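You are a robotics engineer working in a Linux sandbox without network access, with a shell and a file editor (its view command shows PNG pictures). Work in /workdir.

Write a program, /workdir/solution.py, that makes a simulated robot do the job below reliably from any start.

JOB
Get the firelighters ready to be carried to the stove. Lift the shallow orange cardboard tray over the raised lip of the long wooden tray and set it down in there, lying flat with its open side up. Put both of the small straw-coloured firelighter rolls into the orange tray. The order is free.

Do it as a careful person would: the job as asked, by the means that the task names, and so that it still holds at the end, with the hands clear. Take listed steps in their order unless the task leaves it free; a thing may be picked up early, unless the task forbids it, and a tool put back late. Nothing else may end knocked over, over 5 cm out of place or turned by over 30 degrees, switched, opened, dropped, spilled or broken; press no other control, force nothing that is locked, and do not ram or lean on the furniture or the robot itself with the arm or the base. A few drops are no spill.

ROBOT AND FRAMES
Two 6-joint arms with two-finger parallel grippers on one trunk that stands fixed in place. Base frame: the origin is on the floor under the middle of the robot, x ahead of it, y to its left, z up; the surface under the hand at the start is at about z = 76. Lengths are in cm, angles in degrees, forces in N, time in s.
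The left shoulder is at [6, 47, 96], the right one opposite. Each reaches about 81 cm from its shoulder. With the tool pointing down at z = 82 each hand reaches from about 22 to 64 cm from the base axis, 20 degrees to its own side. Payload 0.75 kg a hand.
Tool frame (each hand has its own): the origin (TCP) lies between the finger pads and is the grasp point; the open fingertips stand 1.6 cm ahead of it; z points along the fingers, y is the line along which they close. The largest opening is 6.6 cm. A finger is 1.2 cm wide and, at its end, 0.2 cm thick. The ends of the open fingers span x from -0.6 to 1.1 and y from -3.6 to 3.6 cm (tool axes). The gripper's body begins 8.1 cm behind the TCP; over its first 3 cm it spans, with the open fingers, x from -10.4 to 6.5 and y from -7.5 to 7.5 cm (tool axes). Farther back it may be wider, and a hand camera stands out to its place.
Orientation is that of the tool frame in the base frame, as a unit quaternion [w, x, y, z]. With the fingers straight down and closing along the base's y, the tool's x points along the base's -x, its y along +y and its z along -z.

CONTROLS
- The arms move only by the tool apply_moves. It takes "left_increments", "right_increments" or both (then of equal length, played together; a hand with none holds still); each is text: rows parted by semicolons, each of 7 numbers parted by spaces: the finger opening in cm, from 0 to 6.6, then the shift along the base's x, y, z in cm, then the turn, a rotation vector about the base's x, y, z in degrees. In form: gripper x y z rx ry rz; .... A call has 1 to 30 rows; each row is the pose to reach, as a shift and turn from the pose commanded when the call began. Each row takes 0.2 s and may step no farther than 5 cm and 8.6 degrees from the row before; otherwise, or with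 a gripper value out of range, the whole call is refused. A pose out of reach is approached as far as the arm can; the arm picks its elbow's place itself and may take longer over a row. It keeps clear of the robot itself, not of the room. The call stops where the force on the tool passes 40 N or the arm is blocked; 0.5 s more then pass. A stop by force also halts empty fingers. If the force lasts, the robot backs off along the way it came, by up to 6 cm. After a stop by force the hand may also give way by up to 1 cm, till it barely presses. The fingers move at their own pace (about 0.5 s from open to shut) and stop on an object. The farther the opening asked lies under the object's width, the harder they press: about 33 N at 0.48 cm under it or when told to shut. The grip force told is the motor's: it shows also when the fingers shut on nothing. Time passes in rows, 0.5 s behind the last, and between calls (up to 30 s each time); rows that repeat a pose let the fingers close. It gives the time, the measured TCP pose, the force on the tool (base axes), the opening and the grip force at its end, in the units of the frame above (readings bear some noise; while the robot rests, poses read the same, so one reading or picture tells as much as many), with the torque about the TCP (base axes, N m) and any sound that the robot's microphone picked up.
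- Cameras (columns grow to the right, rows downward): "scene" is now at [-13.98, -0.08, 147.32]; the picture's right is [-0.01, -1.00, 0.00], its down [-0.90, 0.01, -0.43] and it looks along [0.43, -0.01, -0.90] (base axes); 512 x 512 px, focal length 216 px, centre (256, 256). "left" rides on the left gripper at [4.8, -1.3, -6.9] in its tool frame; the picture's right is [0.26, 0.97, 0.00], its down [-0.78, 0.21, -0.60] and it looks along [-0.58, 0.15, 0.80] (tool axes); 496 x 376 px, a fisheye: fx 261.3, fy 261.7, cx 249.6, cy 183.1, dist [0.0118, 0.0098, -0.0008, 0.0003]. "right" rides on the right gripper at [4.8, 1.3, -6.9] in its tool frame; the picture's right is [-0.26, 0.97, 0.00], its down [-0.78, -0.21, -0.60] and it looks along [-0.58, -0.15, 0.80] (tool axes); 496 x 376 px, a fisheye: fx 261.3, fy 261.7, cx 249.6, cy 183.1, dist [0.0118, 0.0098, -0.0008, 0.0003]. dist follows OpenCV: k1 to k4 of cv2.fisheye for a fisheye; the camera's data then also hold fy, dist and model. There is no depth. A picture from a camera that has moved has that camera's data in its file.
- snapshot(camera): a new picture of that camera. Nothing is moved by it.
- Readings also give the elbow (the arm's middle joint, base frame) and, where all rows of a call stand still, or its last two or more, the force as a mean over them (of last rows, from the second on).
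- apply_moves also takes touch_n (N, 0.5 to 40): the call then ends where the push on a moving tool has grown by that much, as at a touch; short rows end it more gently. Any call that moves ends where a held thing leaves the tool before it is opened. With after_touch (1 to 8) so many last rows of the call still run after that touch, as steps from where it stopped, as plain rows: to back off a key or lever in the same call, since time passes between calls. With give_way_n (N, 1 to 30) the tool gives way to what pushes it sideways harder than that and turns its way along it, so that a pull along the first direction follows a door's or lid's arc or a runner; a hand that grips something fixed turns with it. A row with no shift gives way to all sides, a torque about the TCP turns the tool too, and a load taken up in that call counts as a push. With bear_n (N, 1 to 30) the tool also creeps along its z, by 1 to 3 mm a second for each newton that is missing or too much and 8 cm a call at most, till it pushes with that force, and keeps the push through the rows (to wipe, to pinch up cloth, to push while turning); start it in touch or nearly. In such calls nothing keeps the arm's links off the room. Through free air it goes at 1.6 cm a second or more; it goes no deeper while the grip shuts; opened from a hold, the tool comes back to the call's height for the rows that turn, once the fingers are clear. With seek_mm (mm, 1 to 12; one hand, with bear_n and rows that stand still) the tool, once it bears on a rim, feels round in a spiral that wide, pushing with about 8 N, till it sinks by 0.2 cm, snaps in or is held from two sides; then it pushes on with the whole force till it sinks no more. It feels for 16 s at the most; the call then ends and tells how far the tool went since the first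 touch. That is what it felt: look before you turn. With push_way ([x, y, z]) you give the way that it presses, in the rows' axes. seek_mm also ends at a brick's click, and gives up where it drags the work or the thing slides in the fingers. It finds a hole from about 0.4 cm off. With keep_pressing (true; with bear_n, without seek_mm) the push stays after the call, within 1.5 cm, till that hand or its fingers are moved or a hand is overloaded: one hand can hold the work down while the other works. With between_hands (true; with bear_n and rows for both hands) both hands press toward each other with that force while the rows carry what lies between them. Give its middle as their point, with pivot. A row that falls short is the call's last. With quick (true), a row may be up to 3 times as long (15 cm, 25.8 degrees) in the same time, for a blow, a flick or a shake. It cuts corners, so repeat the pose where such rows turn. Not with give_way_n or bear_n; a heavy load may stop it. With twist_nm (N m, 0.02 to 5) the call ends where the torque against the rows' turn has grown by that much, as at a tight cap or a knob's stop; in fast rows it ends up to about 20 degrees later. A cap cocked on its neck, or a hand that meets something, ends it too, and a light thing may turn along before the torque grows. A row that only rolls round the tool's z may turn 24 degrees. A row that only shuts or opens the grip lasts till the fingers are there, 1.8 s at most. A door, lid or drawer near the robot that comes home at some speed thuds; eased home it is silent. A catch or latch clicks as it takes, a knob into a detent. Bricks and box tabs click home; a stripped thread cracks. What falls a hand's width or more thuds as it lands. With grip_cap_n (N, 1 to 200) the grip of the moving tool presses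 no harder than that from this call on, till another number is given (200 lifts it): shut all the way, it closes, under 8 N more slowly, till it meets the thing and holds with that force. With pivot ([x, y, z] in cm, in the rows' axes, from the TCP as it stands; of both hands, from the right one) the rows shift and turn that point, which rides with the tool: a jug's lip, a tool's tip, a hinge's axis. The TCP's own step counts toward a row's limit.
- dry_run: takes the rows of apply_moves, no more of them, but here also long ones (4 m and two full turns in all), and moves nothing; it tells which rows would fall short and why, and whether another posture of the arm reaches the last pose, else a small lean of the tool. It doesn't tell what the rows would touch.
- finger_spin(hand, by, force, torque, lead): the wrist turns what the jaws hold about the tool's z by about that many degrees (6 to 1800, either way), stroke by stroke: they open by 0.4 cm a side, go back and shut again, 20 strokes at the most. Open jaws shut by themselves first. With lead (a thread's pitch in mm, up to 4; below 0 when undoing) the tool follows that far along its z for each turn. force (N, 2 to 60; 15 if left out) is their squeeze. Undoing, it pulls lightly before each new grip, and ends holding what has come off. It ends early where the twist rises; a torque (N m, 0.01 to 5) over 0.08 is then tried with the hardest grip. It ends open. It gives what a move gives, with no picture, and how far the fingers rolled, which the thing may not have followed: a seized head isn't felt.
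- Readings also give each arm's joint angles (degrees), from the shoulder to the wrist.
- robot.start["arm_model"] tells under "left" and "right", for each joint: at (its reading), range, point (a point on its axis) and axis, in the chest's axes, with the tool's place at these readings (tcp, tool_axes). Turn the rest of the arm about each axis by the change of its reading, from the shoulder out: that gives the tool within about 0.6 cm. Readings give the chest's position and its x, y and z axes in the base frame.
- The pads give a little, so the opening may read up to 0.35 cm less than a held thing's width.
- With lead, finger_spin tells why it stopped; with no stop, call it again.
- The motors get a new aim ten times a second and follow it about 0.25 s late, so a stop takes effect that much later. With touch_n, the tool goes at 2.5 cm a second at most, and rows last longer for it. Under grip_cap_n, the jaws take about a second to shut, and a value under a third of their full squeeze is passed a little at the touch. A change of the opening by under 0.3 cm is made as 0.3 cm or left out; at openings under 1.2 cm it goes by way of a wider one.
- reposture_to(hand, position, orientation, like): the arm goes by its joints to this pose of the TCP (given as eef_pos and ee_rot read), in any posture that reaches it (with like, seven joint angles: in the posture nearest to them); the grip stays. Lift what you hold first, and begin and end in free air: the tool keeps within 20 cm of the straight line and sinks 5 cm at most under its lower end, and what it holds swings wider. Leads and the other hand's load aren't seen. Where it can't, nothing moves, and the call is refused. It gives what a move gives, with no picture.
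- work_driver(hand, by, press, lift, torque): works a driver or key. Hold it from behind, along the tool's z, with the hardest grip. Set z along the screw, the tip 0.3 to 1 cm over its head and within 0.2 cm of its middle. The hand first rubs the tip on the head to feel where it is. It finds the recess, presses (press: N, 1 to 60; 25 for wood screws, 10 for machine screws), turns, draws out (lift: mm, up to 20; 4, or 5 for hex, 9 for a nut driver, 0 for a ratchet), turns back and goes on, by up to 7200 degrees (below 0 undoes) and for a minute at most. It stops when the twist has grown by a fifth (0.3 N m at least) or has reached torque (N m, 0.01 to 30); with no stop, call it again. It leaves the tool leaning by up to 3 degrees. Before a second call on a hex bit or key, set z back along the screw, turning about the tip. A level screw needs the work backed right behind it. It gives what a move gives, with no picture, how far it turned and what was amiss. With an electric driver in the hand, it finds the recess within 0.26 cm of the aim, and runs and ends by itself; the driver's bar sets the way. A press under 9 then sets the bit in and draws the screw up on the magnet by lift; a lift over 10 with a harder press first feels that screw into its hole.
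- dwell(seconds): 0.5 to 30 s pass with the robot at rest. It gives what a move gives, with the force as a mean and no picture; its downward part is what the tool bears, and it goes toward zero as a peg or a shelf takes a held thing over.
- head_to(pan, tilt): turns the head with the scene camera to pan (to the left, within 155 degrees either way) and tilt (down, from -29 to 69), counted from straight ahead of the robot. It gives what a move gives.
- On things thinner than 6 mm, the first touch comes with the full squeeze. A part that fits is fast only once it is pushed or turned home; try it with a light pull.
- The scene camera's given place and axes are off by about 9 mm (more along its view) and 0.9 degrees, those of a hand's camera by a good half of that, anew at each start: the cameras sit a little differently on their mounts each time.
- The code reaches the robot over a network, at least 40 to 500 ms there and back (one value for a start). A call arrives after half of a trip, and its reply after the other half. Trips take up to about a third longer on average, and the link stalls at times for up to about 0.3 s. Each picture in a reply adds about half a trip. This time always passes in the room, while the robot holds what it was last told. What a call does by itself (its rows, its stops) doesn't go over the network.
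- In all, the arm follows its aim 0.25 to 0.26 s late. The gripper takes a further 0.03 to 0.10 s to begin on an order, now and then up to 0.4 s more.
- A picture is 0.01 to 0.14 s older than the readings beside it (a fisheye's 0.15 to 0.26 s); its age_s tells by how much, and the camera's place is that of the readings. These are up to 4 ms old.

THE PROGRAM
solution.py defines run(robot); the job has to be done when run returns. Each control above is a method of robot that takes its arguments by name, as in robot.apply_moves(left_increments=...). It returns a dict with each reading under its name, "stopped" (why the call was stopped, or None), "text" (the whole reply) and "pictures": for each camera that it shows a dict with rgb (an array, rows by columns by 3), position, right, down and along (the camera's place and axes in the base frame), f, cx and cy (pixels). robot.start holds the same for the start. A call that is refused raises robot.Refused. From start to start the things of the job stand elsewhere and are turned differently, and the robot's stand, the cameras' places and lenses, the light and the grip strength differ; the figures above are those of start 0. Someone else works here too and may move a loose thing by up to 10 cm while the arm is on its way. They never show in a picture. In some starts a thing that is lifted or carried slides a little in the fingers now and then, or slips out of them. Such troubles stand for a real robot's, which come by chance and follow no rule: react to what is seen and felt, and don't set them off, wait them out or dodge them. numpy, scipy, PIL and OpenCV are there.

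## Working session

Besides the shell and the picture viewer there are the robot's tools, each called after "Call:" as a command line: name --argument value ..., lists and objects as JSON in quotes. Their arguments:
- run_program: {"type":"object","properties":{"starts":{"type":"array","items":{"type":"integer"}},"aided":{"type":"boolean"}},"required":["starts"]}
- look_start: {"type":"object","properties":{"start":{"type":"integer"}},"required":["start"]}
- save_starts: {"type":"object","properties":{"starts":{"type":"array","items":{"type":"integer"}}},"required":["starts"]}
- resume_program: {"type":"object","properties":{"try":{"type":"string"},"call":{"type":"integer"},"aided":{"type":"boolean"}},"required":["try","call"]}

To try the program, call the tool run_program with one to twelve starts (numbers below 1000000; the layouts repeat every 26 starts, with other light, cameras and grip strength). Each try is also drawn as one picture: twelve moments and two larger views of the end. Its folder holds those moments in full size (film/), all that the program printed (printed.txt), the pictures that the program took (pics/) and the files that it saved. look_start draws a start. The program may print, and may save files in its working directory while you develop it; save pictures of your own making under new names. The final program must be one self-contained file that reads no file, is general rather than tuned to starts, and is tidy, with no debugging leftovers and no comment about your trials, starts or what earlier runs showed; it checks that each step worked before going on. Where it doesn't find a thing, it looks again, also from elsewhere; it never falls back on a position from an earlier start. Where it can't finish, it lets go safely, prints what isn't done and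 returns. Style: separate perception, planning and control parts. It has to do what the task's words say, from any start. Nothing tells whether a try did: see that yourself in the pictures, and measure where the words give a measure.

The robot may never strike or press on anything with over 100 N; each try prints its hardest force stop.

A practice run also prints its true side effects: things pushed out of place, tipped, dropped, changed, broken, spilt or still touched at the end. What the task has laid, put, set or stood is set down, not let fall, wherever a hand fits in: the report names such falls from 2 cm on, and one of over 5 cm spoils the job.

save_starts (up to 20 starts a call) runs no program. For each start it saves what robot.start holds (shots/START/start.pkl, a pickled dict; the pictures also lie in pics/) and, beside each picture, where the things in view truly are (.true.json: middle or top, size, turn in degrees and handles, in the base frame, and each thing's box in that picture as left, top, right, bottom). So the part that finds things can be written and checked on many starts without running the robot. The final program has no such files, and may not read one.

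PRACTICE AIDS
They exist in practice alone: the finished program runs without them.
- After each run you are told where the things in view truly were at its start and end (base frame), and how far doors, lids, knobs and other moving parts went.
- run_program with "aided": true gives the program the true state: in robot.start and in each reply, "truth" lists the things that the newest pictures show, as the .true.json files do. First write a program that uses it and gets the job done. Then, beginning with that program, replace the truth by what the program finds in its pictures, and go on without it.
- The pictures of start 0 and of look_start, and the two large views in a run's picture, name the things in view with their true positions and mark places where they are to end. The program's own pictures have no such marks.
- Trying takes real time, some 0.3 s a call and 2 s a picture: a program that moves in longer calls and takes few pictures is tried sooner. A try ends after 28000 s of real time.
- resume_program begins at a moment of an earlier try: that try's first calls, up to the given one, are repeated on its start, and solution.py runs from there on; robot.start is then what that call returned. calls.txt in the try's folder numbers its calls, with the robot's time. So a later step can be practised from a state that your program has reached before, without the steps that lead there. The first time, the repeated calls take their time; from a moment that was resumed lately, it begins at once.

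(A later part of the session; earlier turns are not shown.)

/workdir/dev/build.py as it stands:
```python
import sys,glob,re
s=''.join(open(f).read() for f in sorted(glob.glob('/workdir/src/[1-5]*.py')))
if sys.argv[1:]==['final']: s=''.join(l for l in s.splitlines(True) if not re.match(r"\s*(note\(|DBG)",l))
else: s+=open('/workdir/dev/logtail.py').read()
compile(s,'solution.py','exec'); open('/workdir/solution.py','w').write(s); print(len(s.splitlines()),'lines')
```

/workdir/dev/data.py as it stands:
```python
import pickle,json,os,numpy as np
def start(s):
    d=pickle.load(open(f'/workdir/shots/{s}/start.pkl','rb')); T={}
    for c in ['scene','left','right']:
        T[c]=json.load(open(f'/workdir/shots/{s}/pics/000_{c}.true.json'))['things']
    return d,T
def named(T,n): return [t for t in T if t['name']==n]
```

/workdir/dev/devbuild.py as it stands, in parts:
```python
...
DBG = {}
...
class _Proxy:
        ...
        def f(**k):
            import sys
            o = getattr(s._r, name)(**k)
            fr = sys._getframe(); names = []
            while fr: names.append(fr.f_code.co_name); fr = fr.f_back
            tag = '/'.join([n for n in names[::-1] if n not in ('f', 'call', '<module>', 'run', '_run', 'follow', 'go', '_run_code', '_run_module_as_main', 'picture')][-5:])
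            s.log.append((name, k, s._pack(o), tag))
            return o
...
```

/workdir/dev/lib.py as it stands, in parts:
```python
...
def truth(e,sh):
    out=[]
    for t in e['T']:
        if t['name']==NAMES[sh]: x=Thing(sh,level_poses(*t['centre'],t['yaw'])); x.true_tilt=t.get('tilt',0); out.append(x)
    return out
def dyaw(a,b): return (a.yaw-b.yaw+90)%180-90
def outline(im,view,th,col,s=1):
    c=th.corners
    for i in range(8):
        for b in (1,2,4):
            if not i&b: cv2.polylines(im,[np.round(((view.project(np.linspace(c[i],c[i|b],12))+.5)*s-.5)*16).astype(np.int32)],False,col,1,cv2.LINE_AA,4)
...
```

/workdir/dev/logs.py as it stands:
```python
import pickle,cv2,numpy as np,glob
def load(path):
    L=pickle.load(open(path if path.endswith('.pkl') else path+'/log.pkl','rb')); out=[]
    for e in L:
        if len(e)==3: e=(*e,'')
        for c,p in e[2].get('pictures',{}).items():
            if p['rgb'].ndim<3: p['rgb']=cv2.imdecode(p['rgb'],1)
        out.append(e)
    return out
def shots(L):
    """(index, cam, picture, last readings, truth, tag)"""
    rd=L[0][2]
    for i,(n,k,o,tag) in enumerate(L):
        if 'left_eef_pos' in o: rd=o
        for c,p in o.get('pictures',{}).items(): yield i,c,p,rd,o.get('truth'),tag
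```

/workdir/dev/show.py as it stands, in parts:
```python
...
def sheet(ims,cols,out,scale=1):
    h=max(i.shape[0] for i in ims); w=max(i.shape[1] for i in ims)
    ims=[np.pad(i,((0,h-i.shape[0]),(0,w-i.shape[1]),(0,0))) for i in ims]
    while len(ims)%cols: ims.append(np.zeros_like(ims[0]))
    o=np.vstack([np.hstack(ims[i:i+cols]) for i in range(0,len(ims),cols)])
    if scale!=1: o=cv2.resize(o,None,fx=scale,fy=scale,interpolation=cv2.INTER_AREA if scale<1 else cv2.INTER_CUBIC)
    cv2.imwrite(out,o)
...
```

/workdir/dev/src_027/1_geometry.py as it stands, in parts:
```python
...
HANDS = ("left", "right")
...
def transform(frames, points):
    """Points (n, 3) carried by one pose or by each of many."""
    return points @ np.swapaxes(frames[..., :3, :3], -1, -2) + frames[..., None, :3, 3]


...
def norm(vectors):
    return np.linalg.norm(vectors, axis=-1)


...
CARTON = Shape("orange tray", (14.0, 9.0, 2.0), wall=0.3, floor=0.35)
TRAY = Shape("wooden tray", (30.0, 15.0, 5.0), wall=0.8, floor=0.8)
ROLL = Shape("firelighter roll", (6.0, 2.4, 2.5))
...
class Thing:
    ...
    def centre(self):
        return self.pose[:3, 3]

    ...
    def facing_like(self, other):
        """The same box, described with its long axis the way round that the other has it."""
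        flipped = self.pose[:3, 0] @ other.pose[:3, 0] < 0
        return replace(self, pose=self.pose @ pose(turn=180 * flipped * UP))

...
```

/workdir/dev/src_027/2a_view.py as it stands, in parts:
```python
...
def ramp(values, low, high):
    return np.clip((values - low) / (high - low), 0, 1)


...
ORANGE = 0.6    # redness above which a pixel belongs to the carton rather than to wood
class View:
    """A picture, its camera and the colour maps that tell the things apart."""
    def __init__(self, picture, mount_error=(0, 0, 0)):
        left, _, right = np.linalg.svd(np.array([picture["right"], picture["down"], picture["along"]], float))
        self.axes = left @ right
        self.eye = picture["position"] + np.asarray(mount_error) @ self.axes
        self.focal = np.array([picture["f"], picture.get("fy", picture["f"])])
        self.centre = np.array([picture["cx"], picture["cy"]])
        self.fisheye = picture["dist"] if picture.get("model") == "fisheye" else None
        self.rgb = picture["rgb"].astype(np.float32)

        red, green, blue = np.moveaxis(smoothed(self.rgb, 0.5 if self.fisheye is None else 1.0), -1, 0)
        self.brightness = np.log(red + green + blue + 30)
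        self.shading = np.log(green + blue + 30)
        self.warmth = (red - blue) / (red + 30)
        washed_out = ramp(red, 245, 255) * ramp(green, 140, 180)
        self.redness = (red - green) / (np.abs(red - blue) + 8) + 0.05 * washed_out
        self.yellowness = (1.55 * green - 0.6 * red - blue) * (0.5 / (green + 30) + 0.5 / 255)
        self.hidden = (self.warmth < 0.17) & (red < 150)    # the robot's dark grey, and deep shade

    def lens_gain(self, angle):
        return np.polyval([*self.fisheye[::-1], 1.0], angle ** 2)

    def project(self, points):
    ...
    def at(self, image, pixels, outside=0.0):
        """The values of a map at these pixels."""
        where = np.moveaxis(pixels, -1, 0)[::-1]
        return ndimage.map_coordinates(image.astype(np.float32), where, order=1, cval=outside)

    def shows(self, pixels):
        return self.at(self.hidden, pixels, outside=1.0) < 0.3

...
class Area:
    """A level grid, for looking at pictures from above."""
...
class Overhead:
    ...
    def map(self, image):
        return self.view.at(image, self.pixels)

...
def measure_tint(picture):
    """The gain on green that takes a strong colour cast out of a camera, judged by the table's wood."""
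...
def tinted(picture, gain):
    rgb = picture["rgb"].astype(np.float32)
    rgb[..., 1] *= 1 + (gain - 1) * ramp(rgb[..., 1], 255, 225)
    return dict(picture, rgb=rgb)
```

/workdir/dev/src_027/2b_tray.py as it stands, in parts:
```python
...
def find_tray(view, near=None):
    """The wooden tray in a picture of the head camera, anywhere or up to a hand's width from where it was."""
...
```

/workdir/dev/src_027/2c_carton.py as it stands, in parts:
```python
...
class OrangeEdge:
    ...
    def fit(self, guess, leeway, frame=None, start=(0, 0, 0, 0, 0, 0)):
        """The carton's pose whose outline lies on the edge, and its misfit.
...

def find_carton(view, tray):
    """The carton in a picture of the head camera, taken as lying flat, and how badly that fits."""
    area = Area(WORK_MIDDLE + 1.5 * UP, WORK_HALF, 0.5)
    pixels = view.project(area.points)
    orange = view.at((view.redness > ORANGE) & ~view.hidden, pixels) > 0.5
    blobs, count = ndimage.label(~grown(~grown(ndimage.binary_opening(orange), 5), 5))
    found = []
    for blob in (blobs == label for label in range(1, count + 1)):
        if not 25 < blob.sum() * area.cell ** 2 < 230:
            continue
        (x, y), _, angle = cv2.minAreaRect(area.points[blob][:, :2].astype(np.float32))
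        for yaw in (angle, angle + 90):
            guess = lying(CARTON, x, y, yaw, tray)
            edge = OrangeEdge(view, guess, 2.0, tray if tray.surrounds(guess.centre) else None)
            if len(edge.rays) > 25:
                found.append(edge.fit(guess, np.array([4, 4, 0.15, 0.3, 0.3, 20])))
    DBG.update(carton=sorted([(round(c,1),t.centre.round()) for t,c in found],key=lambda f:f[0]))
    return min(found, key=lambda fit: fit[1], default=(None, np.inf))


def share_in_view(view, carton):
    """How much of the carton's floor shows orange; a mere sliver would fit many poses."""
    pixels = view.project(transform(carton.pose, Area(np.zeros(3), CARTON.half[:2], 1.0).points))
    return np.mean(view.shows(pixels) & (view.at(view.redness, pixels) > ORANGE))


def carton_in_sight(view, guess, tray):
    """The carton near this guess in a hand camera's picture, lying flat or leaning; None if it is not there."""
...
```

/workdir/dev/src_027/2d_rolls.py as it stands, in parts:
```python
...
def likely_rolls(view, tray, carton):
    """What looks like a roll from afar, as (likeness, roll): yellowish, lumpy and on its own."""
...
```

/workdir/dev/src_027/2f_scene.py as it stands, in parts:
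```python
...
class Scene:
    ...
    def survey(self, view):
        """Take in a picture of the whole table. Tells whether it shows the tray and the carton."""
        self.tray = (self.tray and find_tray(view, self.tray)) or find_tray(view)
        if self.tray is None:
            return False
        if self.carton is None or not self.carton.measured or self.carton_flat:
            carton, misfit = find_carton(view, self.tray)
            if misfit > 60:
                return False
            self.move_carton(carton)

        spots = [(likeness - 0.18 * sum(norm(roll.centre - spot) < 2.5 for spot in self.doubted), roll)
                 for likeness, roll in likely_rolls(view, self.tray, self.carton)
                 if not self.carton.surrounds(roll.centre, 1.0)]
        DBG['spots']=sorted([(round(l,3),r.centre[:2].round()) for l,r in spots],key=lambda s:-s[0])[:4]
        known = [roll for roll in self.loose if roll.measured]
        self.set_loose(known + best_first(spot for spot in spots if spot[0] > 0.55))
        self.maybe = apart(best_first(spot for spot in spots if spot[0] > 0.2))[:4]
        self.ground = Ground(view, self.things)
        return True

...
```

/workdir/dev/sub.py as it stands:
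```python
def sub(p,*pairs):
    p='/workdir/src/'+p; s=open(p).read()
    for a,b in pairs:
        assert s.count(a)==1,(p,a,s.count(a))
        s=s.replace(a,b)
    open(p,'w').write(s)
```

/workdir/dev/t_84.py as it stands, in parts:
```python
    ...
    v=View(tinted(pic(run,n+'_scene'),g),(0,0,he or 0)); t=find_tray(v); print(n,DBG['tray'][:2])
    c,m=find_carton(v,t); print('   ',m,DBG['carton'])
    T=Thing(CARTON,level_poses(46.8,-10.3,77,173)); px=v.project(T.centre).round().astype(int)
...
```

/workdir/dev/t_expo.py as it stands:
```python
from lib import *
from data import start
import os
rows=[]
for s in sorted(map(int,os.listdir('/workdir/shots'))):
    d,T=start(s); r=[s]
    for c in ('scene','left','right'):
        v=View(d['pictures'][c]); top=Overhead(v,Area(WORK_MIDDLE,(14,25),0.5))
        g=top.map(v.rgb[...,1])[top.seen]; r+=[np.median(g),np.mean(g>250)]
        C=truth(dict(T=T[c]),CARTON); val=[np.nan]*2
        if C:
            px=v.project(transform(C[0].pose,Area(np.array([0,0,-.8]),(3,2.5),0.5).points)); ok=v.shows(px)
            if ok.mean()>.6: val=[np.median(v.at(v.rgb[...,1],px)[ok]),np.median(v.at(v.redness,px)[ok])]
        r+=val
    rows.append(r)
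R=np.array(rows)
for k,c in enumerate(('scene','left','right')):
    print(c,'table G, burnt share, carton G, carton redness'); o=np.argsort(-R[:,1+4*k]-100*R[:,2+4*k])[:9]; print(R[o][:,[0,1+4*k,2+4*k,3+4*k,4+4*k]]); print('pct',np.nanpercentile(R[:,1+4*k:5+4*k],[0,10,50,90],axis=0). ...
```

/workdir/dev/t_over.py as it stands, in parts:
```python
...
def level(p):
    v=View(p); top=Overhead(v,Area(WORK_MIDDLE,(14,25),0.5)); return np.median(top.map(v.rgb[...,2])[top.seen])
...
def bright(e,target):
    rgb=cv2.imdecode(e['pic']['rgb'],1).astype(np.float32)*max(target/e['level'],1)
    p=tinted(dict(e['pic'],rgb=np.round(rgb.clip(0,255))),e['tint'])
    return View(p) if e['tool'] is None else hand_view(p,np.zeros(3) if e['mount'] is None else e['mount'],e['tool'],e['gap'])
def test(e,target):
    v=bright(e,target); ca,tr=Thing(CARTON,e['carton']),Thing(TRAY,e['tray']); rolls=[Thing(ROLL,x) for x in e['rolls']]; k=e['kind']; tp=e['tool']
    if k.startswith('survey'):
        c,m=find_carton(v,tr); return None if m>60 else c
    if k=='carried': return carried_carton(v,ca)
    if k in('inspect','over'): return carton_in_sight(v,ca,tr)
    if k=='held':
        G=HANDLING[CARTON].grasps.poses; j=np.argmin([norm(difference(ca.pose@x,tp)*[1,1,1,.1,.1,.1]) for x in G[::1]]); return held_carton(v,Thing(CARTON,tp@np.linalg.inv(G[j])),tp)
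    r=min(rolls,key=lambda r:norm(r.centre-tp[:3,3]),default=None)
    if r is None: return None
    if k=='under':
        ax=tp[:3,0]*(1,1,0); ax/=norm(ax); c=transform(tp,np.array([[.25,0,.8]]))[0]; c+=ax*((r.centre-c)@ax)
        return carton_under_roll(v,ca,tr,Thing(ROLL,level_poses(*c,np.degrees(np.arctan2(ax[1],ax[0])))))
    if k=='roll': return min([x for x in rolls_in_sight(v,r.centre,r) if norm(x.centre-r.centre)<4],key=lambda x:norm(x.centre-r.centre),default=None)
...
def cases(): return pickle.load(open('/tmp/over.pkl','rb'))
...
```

```bash
cd /workdir/dev && cat > t_show.py <<'E'
from t_over import *
C={e['id']:e for e in cases()}; t=int(sys.argv[1]); ims=[]
for i in sys.argv[2:]:
    e=C[i]; v=bright(e,t); im=v.rgb.clip(0,255).astype(np.uint8).copy(); DBG.clear(); r=test(e,t)
    if r is not None: outline(im,v,r,(0,0,255))
    if e['tool'] is None:
        c=v.project(e['carton'][:3,3]).astype(int); im=cv2.resize(im[c[1]-30:c[1]+30,c[0]-40:c[0]+40],(496,376),interpolation=cv2.INTER_CUBIC)
    ims.append(lab(im,i)); print(i,'%.2f'%(t/e['level']),DBG.get('sight'),DBG.get('share'),[(f) for p,f in DBG.get('f',[]) if min(norm(p-x[:2,3]) for x in e['rolls'])<3.5][:2])
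sheet(ims,4,'/workdir/v/a.png',.7)
E
python - <<'E'
from t_over import *
L={c:[level(start(s)[0]['pictures'][c]) for s in map(int,os.listdir('/workdir/shots'))] for c in('scene','left','right')}
print(np.sort(L['scene'])[-12:],np.sort(L['left']+L['right'])[-20:],np.median(L['scene']),np.median(L['left']+L['right']))
E
python t_show.py 185 010-2:30 010-4:40 010-9:11 011-13:28 012-24:6 015-42:6 010-1:37 010-2:56 015-33:39 018-1003:51 018-1013:68 011-17:76
```

```text
[182.06 184.17 184.86 187.94 188.82 188.99 192.49 195.11 196.3  197.47 199.42 207.09] [151.34 152.09 153.44 153.45 153.67 153.96 156.38 156.95 157.67 157.73 160.25 160.5  163.78 164.14 168.5  171.88 176.85 181.25 185.21 190.89] 159.23248 124.33411
010-2:30 1.62 [np.float64(1.6), np.float64(0.99), 4] 0.25333333333333335 []
010-4:40 1.15 [np.float64(2.3), np.float64(1.0), 3] 0.19333333333333333 []
010-9:11 1.93 [np.float64(8.0), np.float64(0.86), 3, np.float64(5.0), np.float64(0.86), 3] 0.16 []
011-13:28 1.47 [np.float64(2.7), np.float64(0.99), 3] 0.21333333333333335 []
012-24:6 1.92 [np.float64(7.9), np.float64(0.94), 4, np.float64(4.9), np.float64(0.94), 4] 0.16666666666666666 []
015-42:6 1.76 [np.float64(5.7), np.float64(0.97), 1, np.float64(2.7), np.float64(0.97), 1] 0.19333333333333333 []
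010-1:37 1.78 None None [array([0.  , 0.07, 7.47, 3.3 , 1.  , 0.27, 0.1 , 0.25, 0.06, 0.36]), array([0.  , 0.07, 7.1 , 3.45, 1.  , 0.  , 0.02, 0.27, 0.05, 0.82])]
010-2:56 1.62 None None [array([0.  , 0.06, 6.18, 3.45, 1.  , 0.07, 0.  , 0.25, 0.06, 0.35]), array([0.02, 0.09, 5.87, 3.02, 1.  , 0.32, 0.27, 0.31, 0.09, 0.76])]
015-33:39 1.76 None None [array([0.09, 0.14, 6.07, 3.1 , 1.  , 0.67, 0.93, 0.24, 0.05, 0.94])]
018-1003:51 1.62 None None [array([0.  , 0.08, 5.27, 3.05, 1.  , 0.  , 0.26, 0.28, 0.12, 0.62]), array([0.  , 0.08, 5.11, 3.62, 1.  , 0.59, 0.28, 0.27, 0.13, 0.27])]
018-1013:68 1.29 None None [array([0.  , 0.1 , 8.39, 3.23, 1.  , 0.64, 0.21, 0.22, 0.08, 0.49]), array([0.  , 0.08, 5.55, 3.5 , 1.  , 0.38, 0.13, 0.31, 0.05, 0.71])]
011-17:76 1.51 None None [array([1.  , 0.2 , 7.26, 2.24, 1.  , 1.  , 1.  , 0.24, 0.16, 0.39]), array([1.  , 0.15, 7.84, 2.42, 1.  , 1.  , 1.  , 0.23, 0.15, 0.27])]
```

View /workdir/v/a.png

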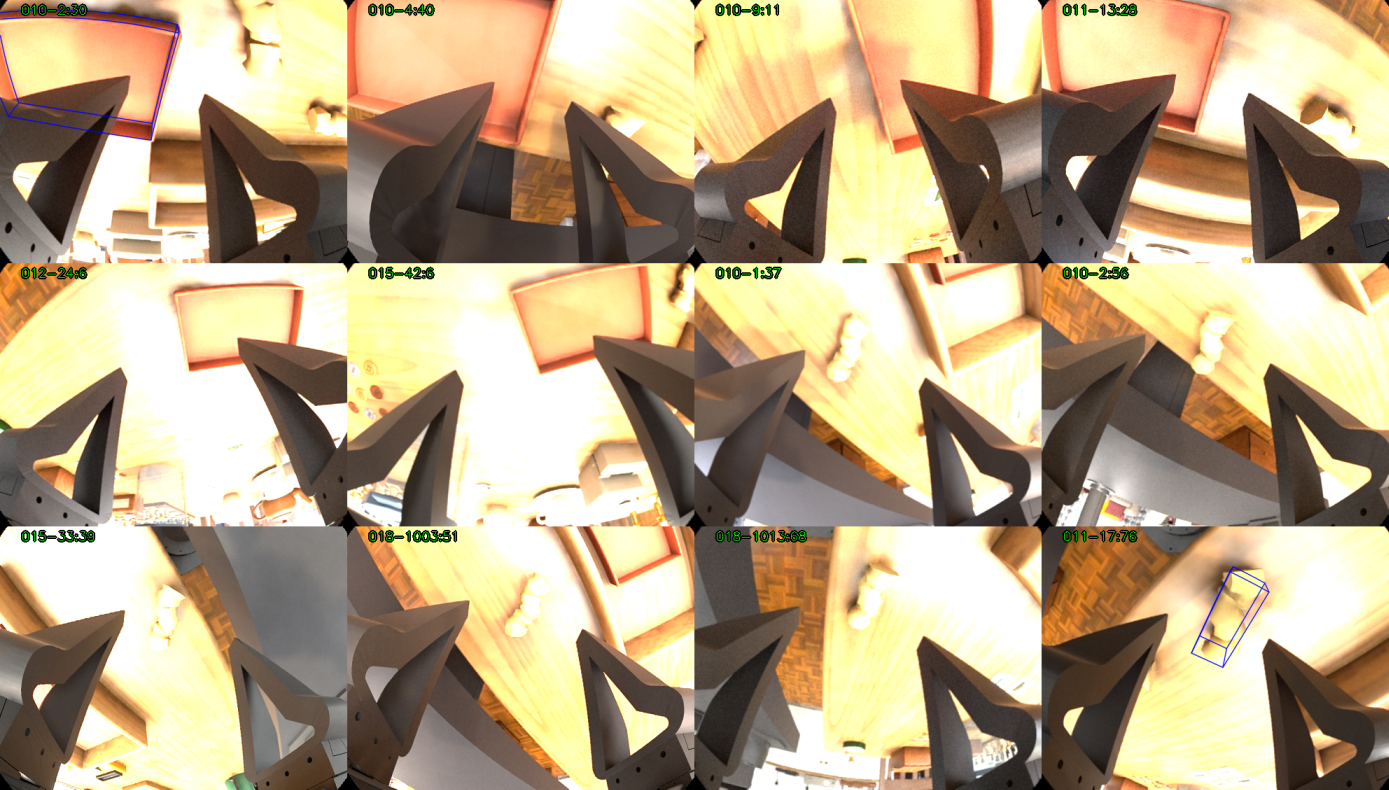

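```bash
cd /workdir && PYTHONPATH=dev python - <<'E'
from sub import sub
sub('2a_view.py',("""        washed_out = ramp(red, 245, 255) * ramp(green, 140, 180)
        self.redness = (red - green) / (np.abs(red - blue) + 8) + 0.05 * washed_out
""","""        self.washed_out = ramp(red, 245, 255) * ramp(green, 140, 180)
        self.redness = (red - green) / (np.abs(red - blue) + 8) + 0.05 * self.washed_out
"""),("""    def lens_gain(self, angle):
""","""    def reddened(self, by):
        \"\"\"This view with more redness where the red is clipped: in a glare, the carton looks like wood in shade.\"\"\"
        view = copy(self)
        view.redness = self.redness + by * self.washed_out
        return view

    def lens_gain(self, angle):
"""))
sub('2c_carton.py',("""def find_carton(view, tray):
    \"\"\"The carton in a picture of the head camera, taken as lying flat, and how badly that fits.\"\"\"
""","""def carton_fits(view, tray):
    \"\"\"Each orange patch in a picture of the head camera, taken as the carton lying flat, and how badly that fits.\"\"\"
"""),("""    found = []
    for blob in (blobs""","""    for blob in (blobs"""),
("""                found.append(edge.fit(guess, np.array([4, 4, 0.15, 0.3, 0.3, 20])))
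    DBG.update(carton=sorted([(round(c,1),t.centre.round()) for t,c in found],key=lambda f:f[0]))
    return min(found, key=lambda fit: fit[1], default=(None, np.inf))
""","""                yield edge.fit(guess, np.array([4, 4, 0.15, 0.3, 0.3, 20]))


def find_carton(view, tray):
    \"\"\"The carton in a picture of the head camera; None if nothing fits it.\"\"\"
    fits = [(None, 60.0)]
    for glare in (0.0, 0.12, 0.25, 0.4):
        fits += carton_fits(view.reddened(glare), tray)
        carton, misfit = min(fits, key=lambda fit: fit[1])
        if misfit < 12.0:
            break
    DBG.update(glare=glare,carton=sorted([(round(c,1),t.centre.round()) for t,c in fits[1:]],key=lambda f:f[0]))
    return carton
"""),("view.at(view.redness, pixels) > ORANGE))\n\n\ndef carton_in_sight","view.at(view.reddened(0.25).redness, pixels) > ORANGE))\n\n\ndef carton_in_sight"))
sub('2f_scene.py',("""            carton, misfit = find_carton(view, self.tray)
            if misfit > 60:
""","""            carton = find_carton(view, self.tray)
            if carton is None:
"""))
E
sed -n 1,25p src/1_geometry.py
```

```text
"""Set the orange cardboard tray into the wooden tray and lay both firelighter rolls into it.

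The program repeats look - plan - act until it sees the job done:
  perception  finds the things with the head camera and measures them closely with a hand camera,
  planning    picks the hand, the grasp and the place, by way of the table if no hand reaches both,
  control     moves the arms and checks every step by sight and feel.

"Carton" is the orange cardboard tray, "tray" the wooden one. Lengths are in cm, angles in
degrees, poses are 4 x 4 matrices in the base frame.
"""
from contextlib import suppress
from dataclasses import dataclass, replace
from itertools import product

import cv2
import numpy as np
from scipy import ndimage
from scipy.optimize import least_squares
from scipy.spatial.transform import Rotation

# ======================================================================================
# Geometry and the things of the job
# ======================================================================================

HANDS = ("left", "right")
```

```bash
cd /workdir && sed -i 's/^from dataclasses import/from copy import copy\nfrom dataclasses import/' src/1_geometry.py && cd dev && sed -i 's/c,m=find_carton(v,tr); return None if m>60 else c/return find_carton(v,tr)/' t_over.py && sed -i "s/c,m=find_carton(v,t); print('   ',m,DBG\['carton'\])/c=find_carton(v,t); print('   ',c and (c.centre,c.yaw),DBG['glare'],DBG['carton'][:3])/" t_84.py && export OMP_NUM_THREADS=1 OPENBLAS_NUM_THREADS=1 && python t_84.py | grep -v "rolls\|floor"; python t_over.py 190,207,220 200 survey survey_in && python t_over.py 175,192,205 80 over inspect
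```

```text
tint 1.012849 [np.float32(1.0), np.float32(1.0)] ORANGE 0.6
head -2.0
005 [(np.float64(0.91), array([39.4, 15.6, 92. ])), (np.float64(0.91), array([ 39.4,  15.6, -88. ]))]
    (array([ 47.2 , -11.15,  77.  ]), np.float64(173.80110532002132)) 0.12 [(np.float64(9.6), array([ 47., -11.,  77.])), (np.float64(28.1), array([ 46., -15.,  77.]))]
008 [(np.float64(0.9), array([ 39.3,  15.4, -88. ])), (np.float64(0.9), array([39.3, 15.4, 92. ]))]
    (array([ 47.02, -11.25,  77.  ]), np.float64(172.44850072388354)) 0.12 [(np.float64(7.6), array([ 47., -11.,  77.])), (np.float64(26.2), array([ 46., -15.,  77.]))]
010 [(np.float64(0.9), array([39.6, 15.6, 92. ])), (np.float64(0.9), array([ 39.6,  15.6, -88. ]))]
    (array([ 47.32, -11.15,  77.  ]), np.float64(171.9377603366789)) 0.12 [(np.float64(7.5), array([ 47., -11.,  77.])), (np.float64(26.7), array([ 46., -15.,  77.]))]
012 [(np.float64(0.9), array([39.3, 15.6, 93. ])), (np.float64(0.9), array([ 39.3,  15.6, -87. ]))]
    (array([ 46.95, -11.13,  77.  ]), np.float64(173.7061212105225)) 0.12 [(np.float64(10.0), array([ 47., -11.,  77.])), (np.float64(28.1), array([ 46., -15.,  77.]))]
survey 87 base none 0 19 s
   190 none 0 [] bad 0 [] p90 [0.17 0.85 0.04]
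   207 none 0 [] bad 0 [] p90 [0.26 1.41 0.05]
   220 none 0 [] bad 0 [] p90 [0.31 1.8  0.04]
survey_in 194 base none 0 56 s
   190 none 0 [] bad 6 ['011-17:112', '012-26:51', '012-30:47', '015-33:31', '015-42:112'] p90 [0.49 1.89 0.03]
   207 none 0 [] bad 18 ['010-32:120', '010-9:53', '010-9:72', '010-9:88', '010-9:92'] p90 [0.72 3.73 0.04]
   220 none 0 [] bad 17 ['010-9:53', '010-9:88', '010-9:92', '011-16:42', '011-17:60'] p90 [0.88 4.92 0.05]
over 156 base none 0 27 s
   175 none 1 ['012-29:6'] bad 0 [] p90 [0.41 1.28 1.86]
   192 none 3 ['012-29:6', '015-29:6', '015-43:35'] bad 1 ['018-45:39'] p90 [0.49 1.34 2.  ]
   205 none 11 ['010-9:9', '010-9:11', '012-24:6', '012-24:8', '012-29:6'] bad 0 [] p90 [0.46 1.84 2.53]
inspect 144 base none 0 20 s
   175 none 0 [] bad 0 [] p90 [0.23 0.56 1.83]
   192 none 0 [] bad 0 [] p90 [0.26 0.93 1.92]
   205 none 0 [] bad 0 [] p90 [0.31 0.88 2.16]
```

Call:
save_starts --starts '[2019,2020,2021,2022,2023,2024,2025,2026,2027,2028,2029,2030,2031,2032,2033,2034,2035,2036,2037,2038]'

```text
shots/2019: start.pkl, pics/000_scene.true.json, pics/000_right.true.json, pics/000_left.true.json
shots/2020: start.pkl, pics/000_scene.true.json, pics/000_right.true.json, pics/000_left.true.json
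shots/2021: start.pkl, pics/000_scene.true.json, pics/000_right.true.json, pics/000_left.true.json
shots/2022: start.pkl, pics/000_scene.true.json, pics/000_right.true.json, pics/000_left.true.json
shots/2023: start.pkl, pics/000_scene.true.json, pics/000_right.true.json, pics/000_left.true.json
shots/2024: start.pkl, pics/000_scene.true.json, pics/000_right.true.json, pics/000_left.true.json
shots/2025: start.pkl, pics/000_scene.true.json, pics/000_right.true.json, pics/000_left.true.json
shots/2026: start.pkl, pics/000_scene.true.json, pics/000_right.true.json, pics/000_left.true.json
shots/2027: start.pkl, pics/000_scene.true.json, pics/000_right.true.json, pics/000_left.true.json
shots/2028: start.pkl, pics/000_scene.true.json, pics/000_right.true.json, pics/000_left.true.json
shots/2029: start.pkl, pics/000_scene.true.json, pics/000_right.true.json, pics/000_left.true.json
shots/2030: start.pkl, pics/000_scene.true.json, pics/000_right.true.json, pics/000_left.true.json
shots/2031: start.pkl, pics/000_scene.true.json, pics/000_right.true.json, pics/000_left.true.json
shots/2032: start.pkl, pics/000_scene.true.json, pics/000_right.true.json, pics/000_left.true.json
shots/2033: start.pkl, pics/000_scene.true.json, pics/000_right.true.json, pics/000_left.true.json
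shots/2034: start.pkl, pics/000_scene.true.json, pics/000_right.true.json, pics/000_left.true.json
shots/2035: start.pkl, pics/000_scene.true.json, pics/000_right.true.json, pics/000_left.true.json
shots/2036: start.pkl, pics/000_scene.true.json, pics/000_right.true.json, pics/000_left.true.json
shots/2037: start.pkl, pics/000_scene.true.json, pics/000_right.true.json, pics/000_left.true.json
shots/2038: start.pkl, pics/000_scene.true.json, pics/000_right.true.json, pics/000_left.true.json
```

Call:
save_starts --starts '[2039,2040,2041,2042,2043,2044,2045,2046,2047,2048,2049,2050,2051,2052,2053,2054,2055,2056,2057,2058]'

```text
shots/2039: start.pkl, pics/000_scene.true.json, pics/000_right.true.json, pics/000_left.true.json
shots/2040: start.pkl, pics/000_scene.true.json, pics/000_right.true.json, pics/000_left.true.json
shots/2041: start.pkl, pics/000_scene.true.json, pics/000_right.true.json, pics/000_left.true.json
shots/2042: start.pkl, pics/000_scene.true.json, pics/000_right.true.json, pics/000_left.true.json
shots/2043: start.pkl, pics/000_scene.true.json, pics/000_right.true.json, pics/000_left.true.json
shots/2044: start.pkl, pics/000_scene.true.json, pics/000_right.true.json, pics/000_left.true.json
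shots/2045: start.pkl, pics/000_scene.true.json, pics/000_right.true.json, pics/000_left.true.json
shots/2046: start.pkl, pics/000_scene.true.json, pics/000_right.true.json, pics/000_left.true.json
shots/2047: start.pkl, pics/000_scene.true.json, pics/000_right.true.json, pics/000_left.true.json
shots/2048: start.pkl, pics/000_scene.true.json, pics/000_right.true.json, pics/000_left.true.json
shots/2049: start.pkl, pics/000_scene.true.json, pics/000_right.true.json, pics/000_left.true.json
shots/2050: start.pkl, pics/000_scene.true.json, pics/000_right.true.json, pics/000_left.true.json
shots/2051: start.pkl, pics/000_scene.true.json, pics/000_right.true.json, pics/000_left.true.json
shots/2052: start.pkl, pics/000_scene.true.json, pics/000_right.true.json, pics/000_left.true.json
shots/2053: start.pkl, pics/000_scene.true.json, pics/000_right.true.json, pics/000_left.true.json
shots/2054: start.pkl, pics/000_scene.true.json, pics/000_right.true.json, pics/000_left.true.json
shots/2055: start.pkl, pics/000_scene.true.json, pics/000_right.true.json, pics/000_left.true.json
shots/2056: start.pkl, pics/000_scene.true.json, pics/000_right.true.json, pics/000_left.true.json
shots/2057: start.pkl, pics/000_scene.true.json, pics/000_right.true.json, pics/000_left.true.json
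shots/2058: start.pkl, pics/000_scene.true.json, pics/000_right.true.json, pics/000_left.true.json
```

Call:
save_starts --starts '[2059,2060,2061,2062,2063,2064,2065,2066,2067,2068,2069,2070,2071,2072,2073,2074,2075,2076,2077,2078]'

```text
shots/2059: start.pkl, pics/000_scene.true.json, pics/000_right.true.json, pics/000_left.true.json
shots/2060: start.pkl, pics/000_scene.true.json, pics/000_right.true.json, pics/000_left.true.json
shots/2061: start.pkl, pics/000_scene.true.json, pics/000_right.true.json, pics/000_left.true.json
shots/2062: start.pkl, pics/000_scene.true.json, pics/000_right.true.json, pics/000_left.true.json
shots/2063: start.pkl, pics/000_scene.true.json, pics/000_right.true.json, pics/000_left.true.json
shots/2064: start.pkl, pics/000_scene.true.json, pics/000_right.true.json, pics/000_left.true.json
shots/2065: start.pkl, pics/000_scene.true.json, pics/000_right.true.json, pics/000_left.true.json
shots/2066: start.pkl, pics/000_scene.true.json, pics/000_right.true.json, pics/000_left.true.json
shots/2067: start.pkl, pics/000_scene.true.json, pics/000_right.true.json, pics/000_left.true.json
shots/2068: start.pkl, pics/000_scene.true.json, pics/000_right.true.json, pics/000_left.true.json
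shots/2069: start.pkl, pics/000_scene.true.json, pics/000_right.true.json, pics/000_left.true.json
shots/2070: start.pkl, pics/000_scene.true.json, pics/000_right.true.json, pics/000_left.true.json
shots/2071: start.pkl, pics/000_scene.true.json, pics/000_right.true.json, pics/000_left.true.json
shots/2072: start.pkl, pics/000_scene.true.json, pics/000_right.true.json, pics/000_left.true.json
shots/2073: start.pkl, pics/000_scene.true.json, pics/000_right.true.json, pics/000_left.true.json
shots/2074: start.pkl, pics/000_scene.true.json, pics/000_right.true.json, pics/000_left.true.json
shots/2075: start.pkl, pics/000_scene.true.json, pics/000_right.true.json, pics/000_left.true.json
shots/2076: start.pkl, pics/000_scene.true.json, pics/000_right.true.json, pics/000_left.true.json
shots/2077: start.pkl, pics/000_scene.true.json, pics/000_right.true.json, pics/000_left.true.json
shots/2078: start.pkl, pics/000_scene.true.json, pics/000_right.true.json, pics/000_left.true.json
```

Call:
save_starts --starts '[2079,2080,2081,2082,2083,2084,2085,2086,2087,2088,2089,2090,2091,2092,2093,2094,2095,2096,2097,2098]'

```text
shots/2079: start.pkl, pics/000_scene.true.json, pics/000_right.true.json, pics/000_left.true.json
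shots/2080: start.pkl, pics/000_scene.true.json, pics/000_right.true.json, pics/000_left.true.json
shots/2081: start.pkl, pics/000_scene.true.json, pics/000_right.true.json, pics/000_left.true.json
shots/2082: start.pkl, pics/000_scene.true.json, pics/000_right.true.json, pics/000_left.true.json
shots/2083: start.pkl, pics/000_scene.true.json, pics/000_right.true.json, pics/000_left.true.json
shots/2084: start.pkl, pics/000_scene.true.json, pics/000_right.true.json, pics/000_left.true.json
shots/2085: start.pkl, pics/000_scene.true.json, pics/000_right.true.json, pics/000_left.true.json
shots/2086: start.pkl, pics/000_scene.true.json, pics/000_right.true.json, pics/000_left.true.json
shots/2087: start.pkl, pics/000_scene.true.json, pics/000_right.true.json, pics/000_left.true.json
shots/2088: start.pkl, pics/000_scene.true.json, pics/000_right.true.json, pics/000_left.true.json
shots/2089: start.pkl, pics/000_scene.true.json, pics/000_right.true.json, pics/000_left.true.json
shots/2090: start.pkl, pics/000_scene.true.json, pics/000_right.true.json, pics/000_left.true.json
shots/2091: start.pkl, pics/000_scene.true.json, pics/000_right.true.json, pics/000_left.true.json
shots/2092: start.pkl, pics/000_scene.true.json, pics/000_right.true.json, pics/000_left.true.json
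shots/2093: start.pkl, pics/000_scene.true.json, pics/000_right.true.json, pics/000_left.true.json
shots/2094: start.pkl, pics/000_scene.true.json, pics/000_right.true.json, pics/000_left.true.json
shots/2095: start.pkl, pics/000_scene.true.json, pics/000_right.true.json, pics/000_left.true.json
shots/2096: start.pkl, pics/000_scene.true.json, pics/000_right.true.json, pics/000_left.true.json
shots/2097: start.pkl, pics/000_scene.true.json, pics/000_right.true.json, pics/000_left.true.json
shots/2098: start.pkl, pics/000_scene.true.json, pics/000_right.true.json, pics/000_left.true.json
```

```bash
cd /workdir/dev && export OMP_NUM_THREADS=1 OPENBLAS_NUM_THREADS=1 && cat > t_lev.py <<'E'
from t_over import *
GL=(0,.12,.25,.4)
def one(a):
    e,t=a; v=bright(e,t); ca,tr=Thing(CARTON,e['carton']),Thing(TRAY,e['tray']); seen=find_tray(v,tr); out=[]
    if seen is None: return None
    seen=seen.facing_like(tr)
    for g in GL:
        c,m=min(carton_fits(v.reddened(g),seen),key=lambda f:f[1],default=(None,999))
        out.append((m,99 if c is None else norm(((c.centre-seen.centre)-(ca.centre-tr.centre))[:2]),99 if c is None else abs(dyaw(c,ca))))
    return out
if __name__=='__main__':
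    cv2.setNumThreads(1); S=[e for e in cases() if e['kind']=='survey_in'][::2]; R={}
    with Pool(2) as p:
        for t in (0,190,207): R[t]=p.map(one,[(e,t) for e in S])
    pickle.dump(R,open('/tmp/lev.pkl','wb'))
    for t,r in R.items():
        print(t,'tray lost',sum(x is None for x in r)); A=np.array([x for x in r if x])
        for stop,h in((99,0),(12,0),(12,20),(12,40),(20,20),(20,40),(0,20),(30,0)):
            res=[]
            for a in A:
                best=(60,99,99)
                for g,x in zip(GL,a):
                    if x[0]+h*g<best[0]: best=(x[0]+h*g,x[1],x[2])
                    if best[0]<stop or stop==99: break
                res.append(best)
            res=np.array(res); print('  ',stop,h,'none',(res[:,1]==99).sum(),'>1.2cm or 8deg',((res[:,1]>1.2)|(res[:,2]>8)).sum(),'>2.5',(res[:,1]>2.5).sum(),np.percentile(res[:,1:],[50,90],axis=0).T.ravel())
E
time python t_lev.py; python t_expo.py
```

```text
0 tray lost 0
   99 0 none 0 >1.2cm or 8deg 1 >2.5 0 [0.34 0.79 0.88 1.65]
   12 0 none 0 >1.2cm or 8deg 1 >2.5 0 [0.34 0.79 0.92 1.65]
   12 20 none 0 >1.2cm or 8deg 1 >2.5 0 [0.34 0.79 0.92 1.65]
   12 40 none 0 >1.2cm or 8deg 1 >2.5 0 [0.34 0.79 0.88 1.65]
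   20 20 none 0 >1.2cm or 8deg 1 >2.5 0 [0.34 0.79 0.88 1.65]
   20 40 none 0 >1.2cm or 8deg 1 >2.5 0 [0.34 0.79 0.88 1.65]
   0 20 none 0 >1.2cm or 8deg 1 >2.5 0 [0.34 0.79 0.94 1.65]
   30 0 none 0 >1.2cm or 8deg 1 >2.5 0 [0.34 0.79 0.88 1.65]
190 tray lost 0
   99 0 none 1 >1.2cm or 8deg 4 >2.5 2 [0.44 1.08 1.16 2.26]
   12 0 none 0 >1.2cm or 8deg 5 >2.5 4 [0.44 1.11 1.16 3.25]
   12 20 none 0 >1.2cm or 8deg 3 >2.5 1 [0.44 1.04 1.11 2.3 ]
   12 40 none 0 >1.2cm or 8deg 3 >2.5 1 [0.44 1.04 1.11 2.3 ]
   20 20 none 0 >1.2cm or 8deg 3 >2.5 1 [0.44 0.96 1.16 2.3 ]
   20 40 none 0 >1.2cm or 8deg 3 >2.5 1 [0.44 1.04 1.16 2.3 ]
   0 20 none 0 >1.2cm or 8deg 3 >2.5 1 [0.44 1.04 1.11 2.3 ]
   30 0 none 0 >1.2cm or 8deg 4 >2.5 2 [0.44 1.08 1.16 2.26]
207 tray lost 0
   99 0 none 7 >1.2cm or 8deg 10 >2.5 8 [0.59 1.35 1.44 4.59]
   12 0 none 0 >1.2cm or 8deg 8 >2.5 6 [0.53 1.12 1.21 4.17]
   12 20 none 0 >1.2cm or 8deg 7 >2.5 5 [0.56 1.12 1.21 3.83]
   12 40 none 0 >1.2cm or 8deg 7 >2.5 3 [0.53 1.12 1.2  3.83]
   20 20 none 0 >1.2cm or 8deg 6 >2.5 3 [0.53 1.1  1.21 3.59]
   20 40 none 0 >1.2cm or 8deg 6 >2.5 2 [0.53 1.1  1.21 3.59]
   0 20 none 0 >1.2cm or 8deg 9 >2.5 7 [0.59 1.16 1.23 5.09]
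   30 0 none 0 >1.2cm or 8deg 5 >2.5 2 [0.53 1.09 1.23 3.48]
scene table G, burnt share, carton G, carton redness
[[  84.    252.54    0.53  220.54    0.46]
 [2059.    251.4     0.54  188.58    0.59]
 [  39.    252.33    0.52  190.14    0.54]
 [2060.    242.01    0.45  204.93    0.56]
 [1005.    239.63    0.39  197.5     0.61]
 [2092.    241.8     0.37  186.04    0.64]
 [1001.    238.18    0.37  183.71    0.65]
 [2094.    234.72    0.33  184.98    0.62]
 [  32.    227.13    0.36  190.03    0.6 ]]
pct [[146.75 175.13 200.18 227.13]
 [  0.     0.     0.01   0.2 ]
 [108.13 133.76 152.39 180.94]
 [  0.46   0.62   0.67   0.69]]
left table G, burnt share, carton G, carton redness
[[1018.    233.23    0.36  206.81    0.57]
 [1007.    232.92    0.32   73.26    0.42]
 [  32.    228.57    0.29  207.76    0.52]
 [2042.    216.53    0.34  196.75    0.58]
 [  15.    223.16    0.24  198.28    0.47]
 [2014.    217.39    0.26  201.36    0.56]
 [2002.    219.37    0.21  189.65    0.6 ]
 [2082.    205.19    0.31  194.34    0.6 ]
 [   4.    209.7     0.23   42.92    0.58]]
pct [[122.8  151.51 176.32 205.24]
 [  0.     0.     0.01   0.1 ]
 [ 22.7   41.94 145.15 178.41]
 [  0.41   0.49   0.66   0.68]]
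right table G, burnt share, carton G, carton redness
[[1005.    252.09    0.52  231.25    0.34]
 [2065.    248.36    0.48  195.28    0.6 ]
 [2004.    241.16    0.46  199.46    0.54]
 [2098.    227.8     0.36  187.58    0.62]
 [  19.    217.52    0.37   74.48    0.53]
 [2082.    214.77    0.26  182.46    0.67]
 [2066.    215.09    0.24  182.81    0.62]
 [  11.    214.61    0.24  169.88    0.66]
 [2093.    214.25    0.23  182.65    0.63]]
pct [[ 83.87 142.8  172.11 198.76]
 [  0.     0.     0.02   0.19]
 [ 29.75 124.91 149.71 178.15]
 [  0.34   0.62   0.67   0.69]]
real	2m31.615s
user	4m43.324s
sys	0m1.419s
```

```bash
cd /workdir && PYTHONPATH=dev python - <<'E'
from sub import sub
sub('2c_carton.py',("""        fits += carton_fits(view.reddened(glare), tray)
""","""        fits += [(carton, misfit + 40 * glare) for carton, misfit in carton_fits(view.reddened(glare), tray)]
"""),("misfit < 12.0:\n            break","misfit < 20.0:\n            break"))
E
cd dev && export OMP_NUM_THREADS=1 OPENBLAS_NUM_THREADS=1 && cat > t_all.py <<'E'
from t_over import *
def one(s):
    d,T=start(s); e=dict(T=T['scene']); p=d['pictures']['scene']; tints=[measure_tint(d['pictures'][c]) for c in('scene','left','right')]
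    v=View(tinted(p,tints[0])); t=find_tray(v); TT,TC,TR=truth(e,TRAY),truth(e,CARTON),truth(e,ROLL); msg=[]
    if not TT or not TC: return s,tints,level(p),['hidden']
    if t is None or norm((t.centre-TT[0].centre)[:2])>5: return s,tints,level(p),['TRAY',DBG['tray'][:2]]
    off=(t.centre-TT[0].centre)*(1,1,0); c=find_carton(v,t)
    vis=v.shows(v.project(transform(TC[0].pose,Area(np.zeros(3),(6,4.5),1).points))).mean()
    if (c is None or norm((c.centre-off-TC[0].centre)[:2])>2.2 or abs(dyaw(c,TC[0]))>8) and vis>.7: msg+=['CARTON',round(vis,2),DBG['glare'],[float(x[0]) for x in DBG['carton'][:2]]]
    elif DBG['glare'] and vis>.7: msg+=['glare',DBG['glare'],[float(x[0]) for x in DBG['carton'][:2]]]
    R=likely_rolls(v,t,c or TC[0])
    for r in TR:
        if v.shows(v.project(transform(r.pose,Area(np.zeros(3),(5,3),1).points))).mean()>.9:
            l=max([l for l,x in R if norm((x.centre-off-r.centre)[:2])<3.5],default=0)
            if l<.55: msg+=['roll',round(float(l),2),r.centre[:2]]
    return s,tints,level(p),msg
if __name__=='__main__':
    cv2.setNumThreads(1)
    with Pool(2) as p: O=p.map(one,[s for s in sorted(map(int,os.listdir('/workdir/shots'))) if s>=2000 or s==84])
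    for s,t,l,m in O:
        if m and m!=['hidden']: print(s,np.array(t),round(float(l)),m)
    print(len(O),'hidden',sum(o[3]==['hidden'] for o in O))
    for k in range(3): z=sorted((round(float(o[1][k]),3),o[0]) for o in O); print(z[:3],z[-3:])
    print(sorted((round(float(o[2])),o[0]) for o in O)[:4])
    for c in HANDS: print(sorted((round(float(level(start(o[0])[0]['pictures'][c]))),o[0]) for o in O)[:4])
E
time python t_all.py
```

```text
84 [1.01 1.   1.  ] 207 ['glare', 0.12, [14.4, 28.5]]
2001 [1.   0.98 1.  ] 162 ['roll', 0.53, array([29.3, -8.5])]
2041 [0.99 1.   1.  ] 110 ['CARTON', np.float64(1.0), 0.0, [2.5, 46.6]]
2043 [1.   1.   0.96] 138 ['roll', 0.53, array([30.9, 12.4])]
2047 [1. 1. 1.] 133 ['TRAY', [(np.float64(0.25), array([ 39.6, -29.8,  89.5])), (np.float64(0.25), array([ 39.6, -29.8, -90.5]))]]
2052 [1. 1. 1.] 117 ['TRAY', [(np.float64(0.47), array([52.6,  4.4, -5. ])), (np.float64(0.46), array([45.2, 19.5, -6. ]))]]
2054 [1. 1. 1.] 148 ['roll', 0.54, array([27.4,  7.5])]
2060 [1.   0.99 1.  ] 195 ['roll', 0.34, array([30.4, -5. ])]
2064 [1.07 1.   1.  ] 141 ['roll', 0.12, array([35.6, 10.1]), 'roll', 0.22, array([28.5, 16.1])]
2091 [1. 1. 1.] 163 ['roll', 0.0, array([40.6,  3.4])]
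2096 [1.   1.   1.05] 171 ['roll', 0.48, array([31.8, -3.8])]
2098 [1.04 0.99 1.  ] 164 ['roll', 0.37, array([34.1, 15.7])]
100 hidden 0
[(0.982, 2067), (0.988, 2066), (0.992, 2041)] [(1.028, 2015), (1.042, 2098), (1.074, 2064)]
[(0.962, 2084), (0.965, 2053), (0.985, 2001)] [(1.018, 2078), (1.02, 2073), (1.033, 2090)]
[(0.96, 2043), (0.974, 2012), (0.986, 2048)] [(1.012, 2025), (1.017, 2016), (1.048, 2096)]
[(110, 2041), (113, 2078), (117, 2052), (124, 2084)]
[(88, 2081), (89, 2049), (91, 2032), (94, 2021)]
[(57, 2077), (70, 2000), (83, 2069), (84, 2016)]
real	2m14.425s
user	3m50.227s
sys	0m19.634s
```

```bash
cd /workdir && python dev/build.py
```

```text
1917 lines
```

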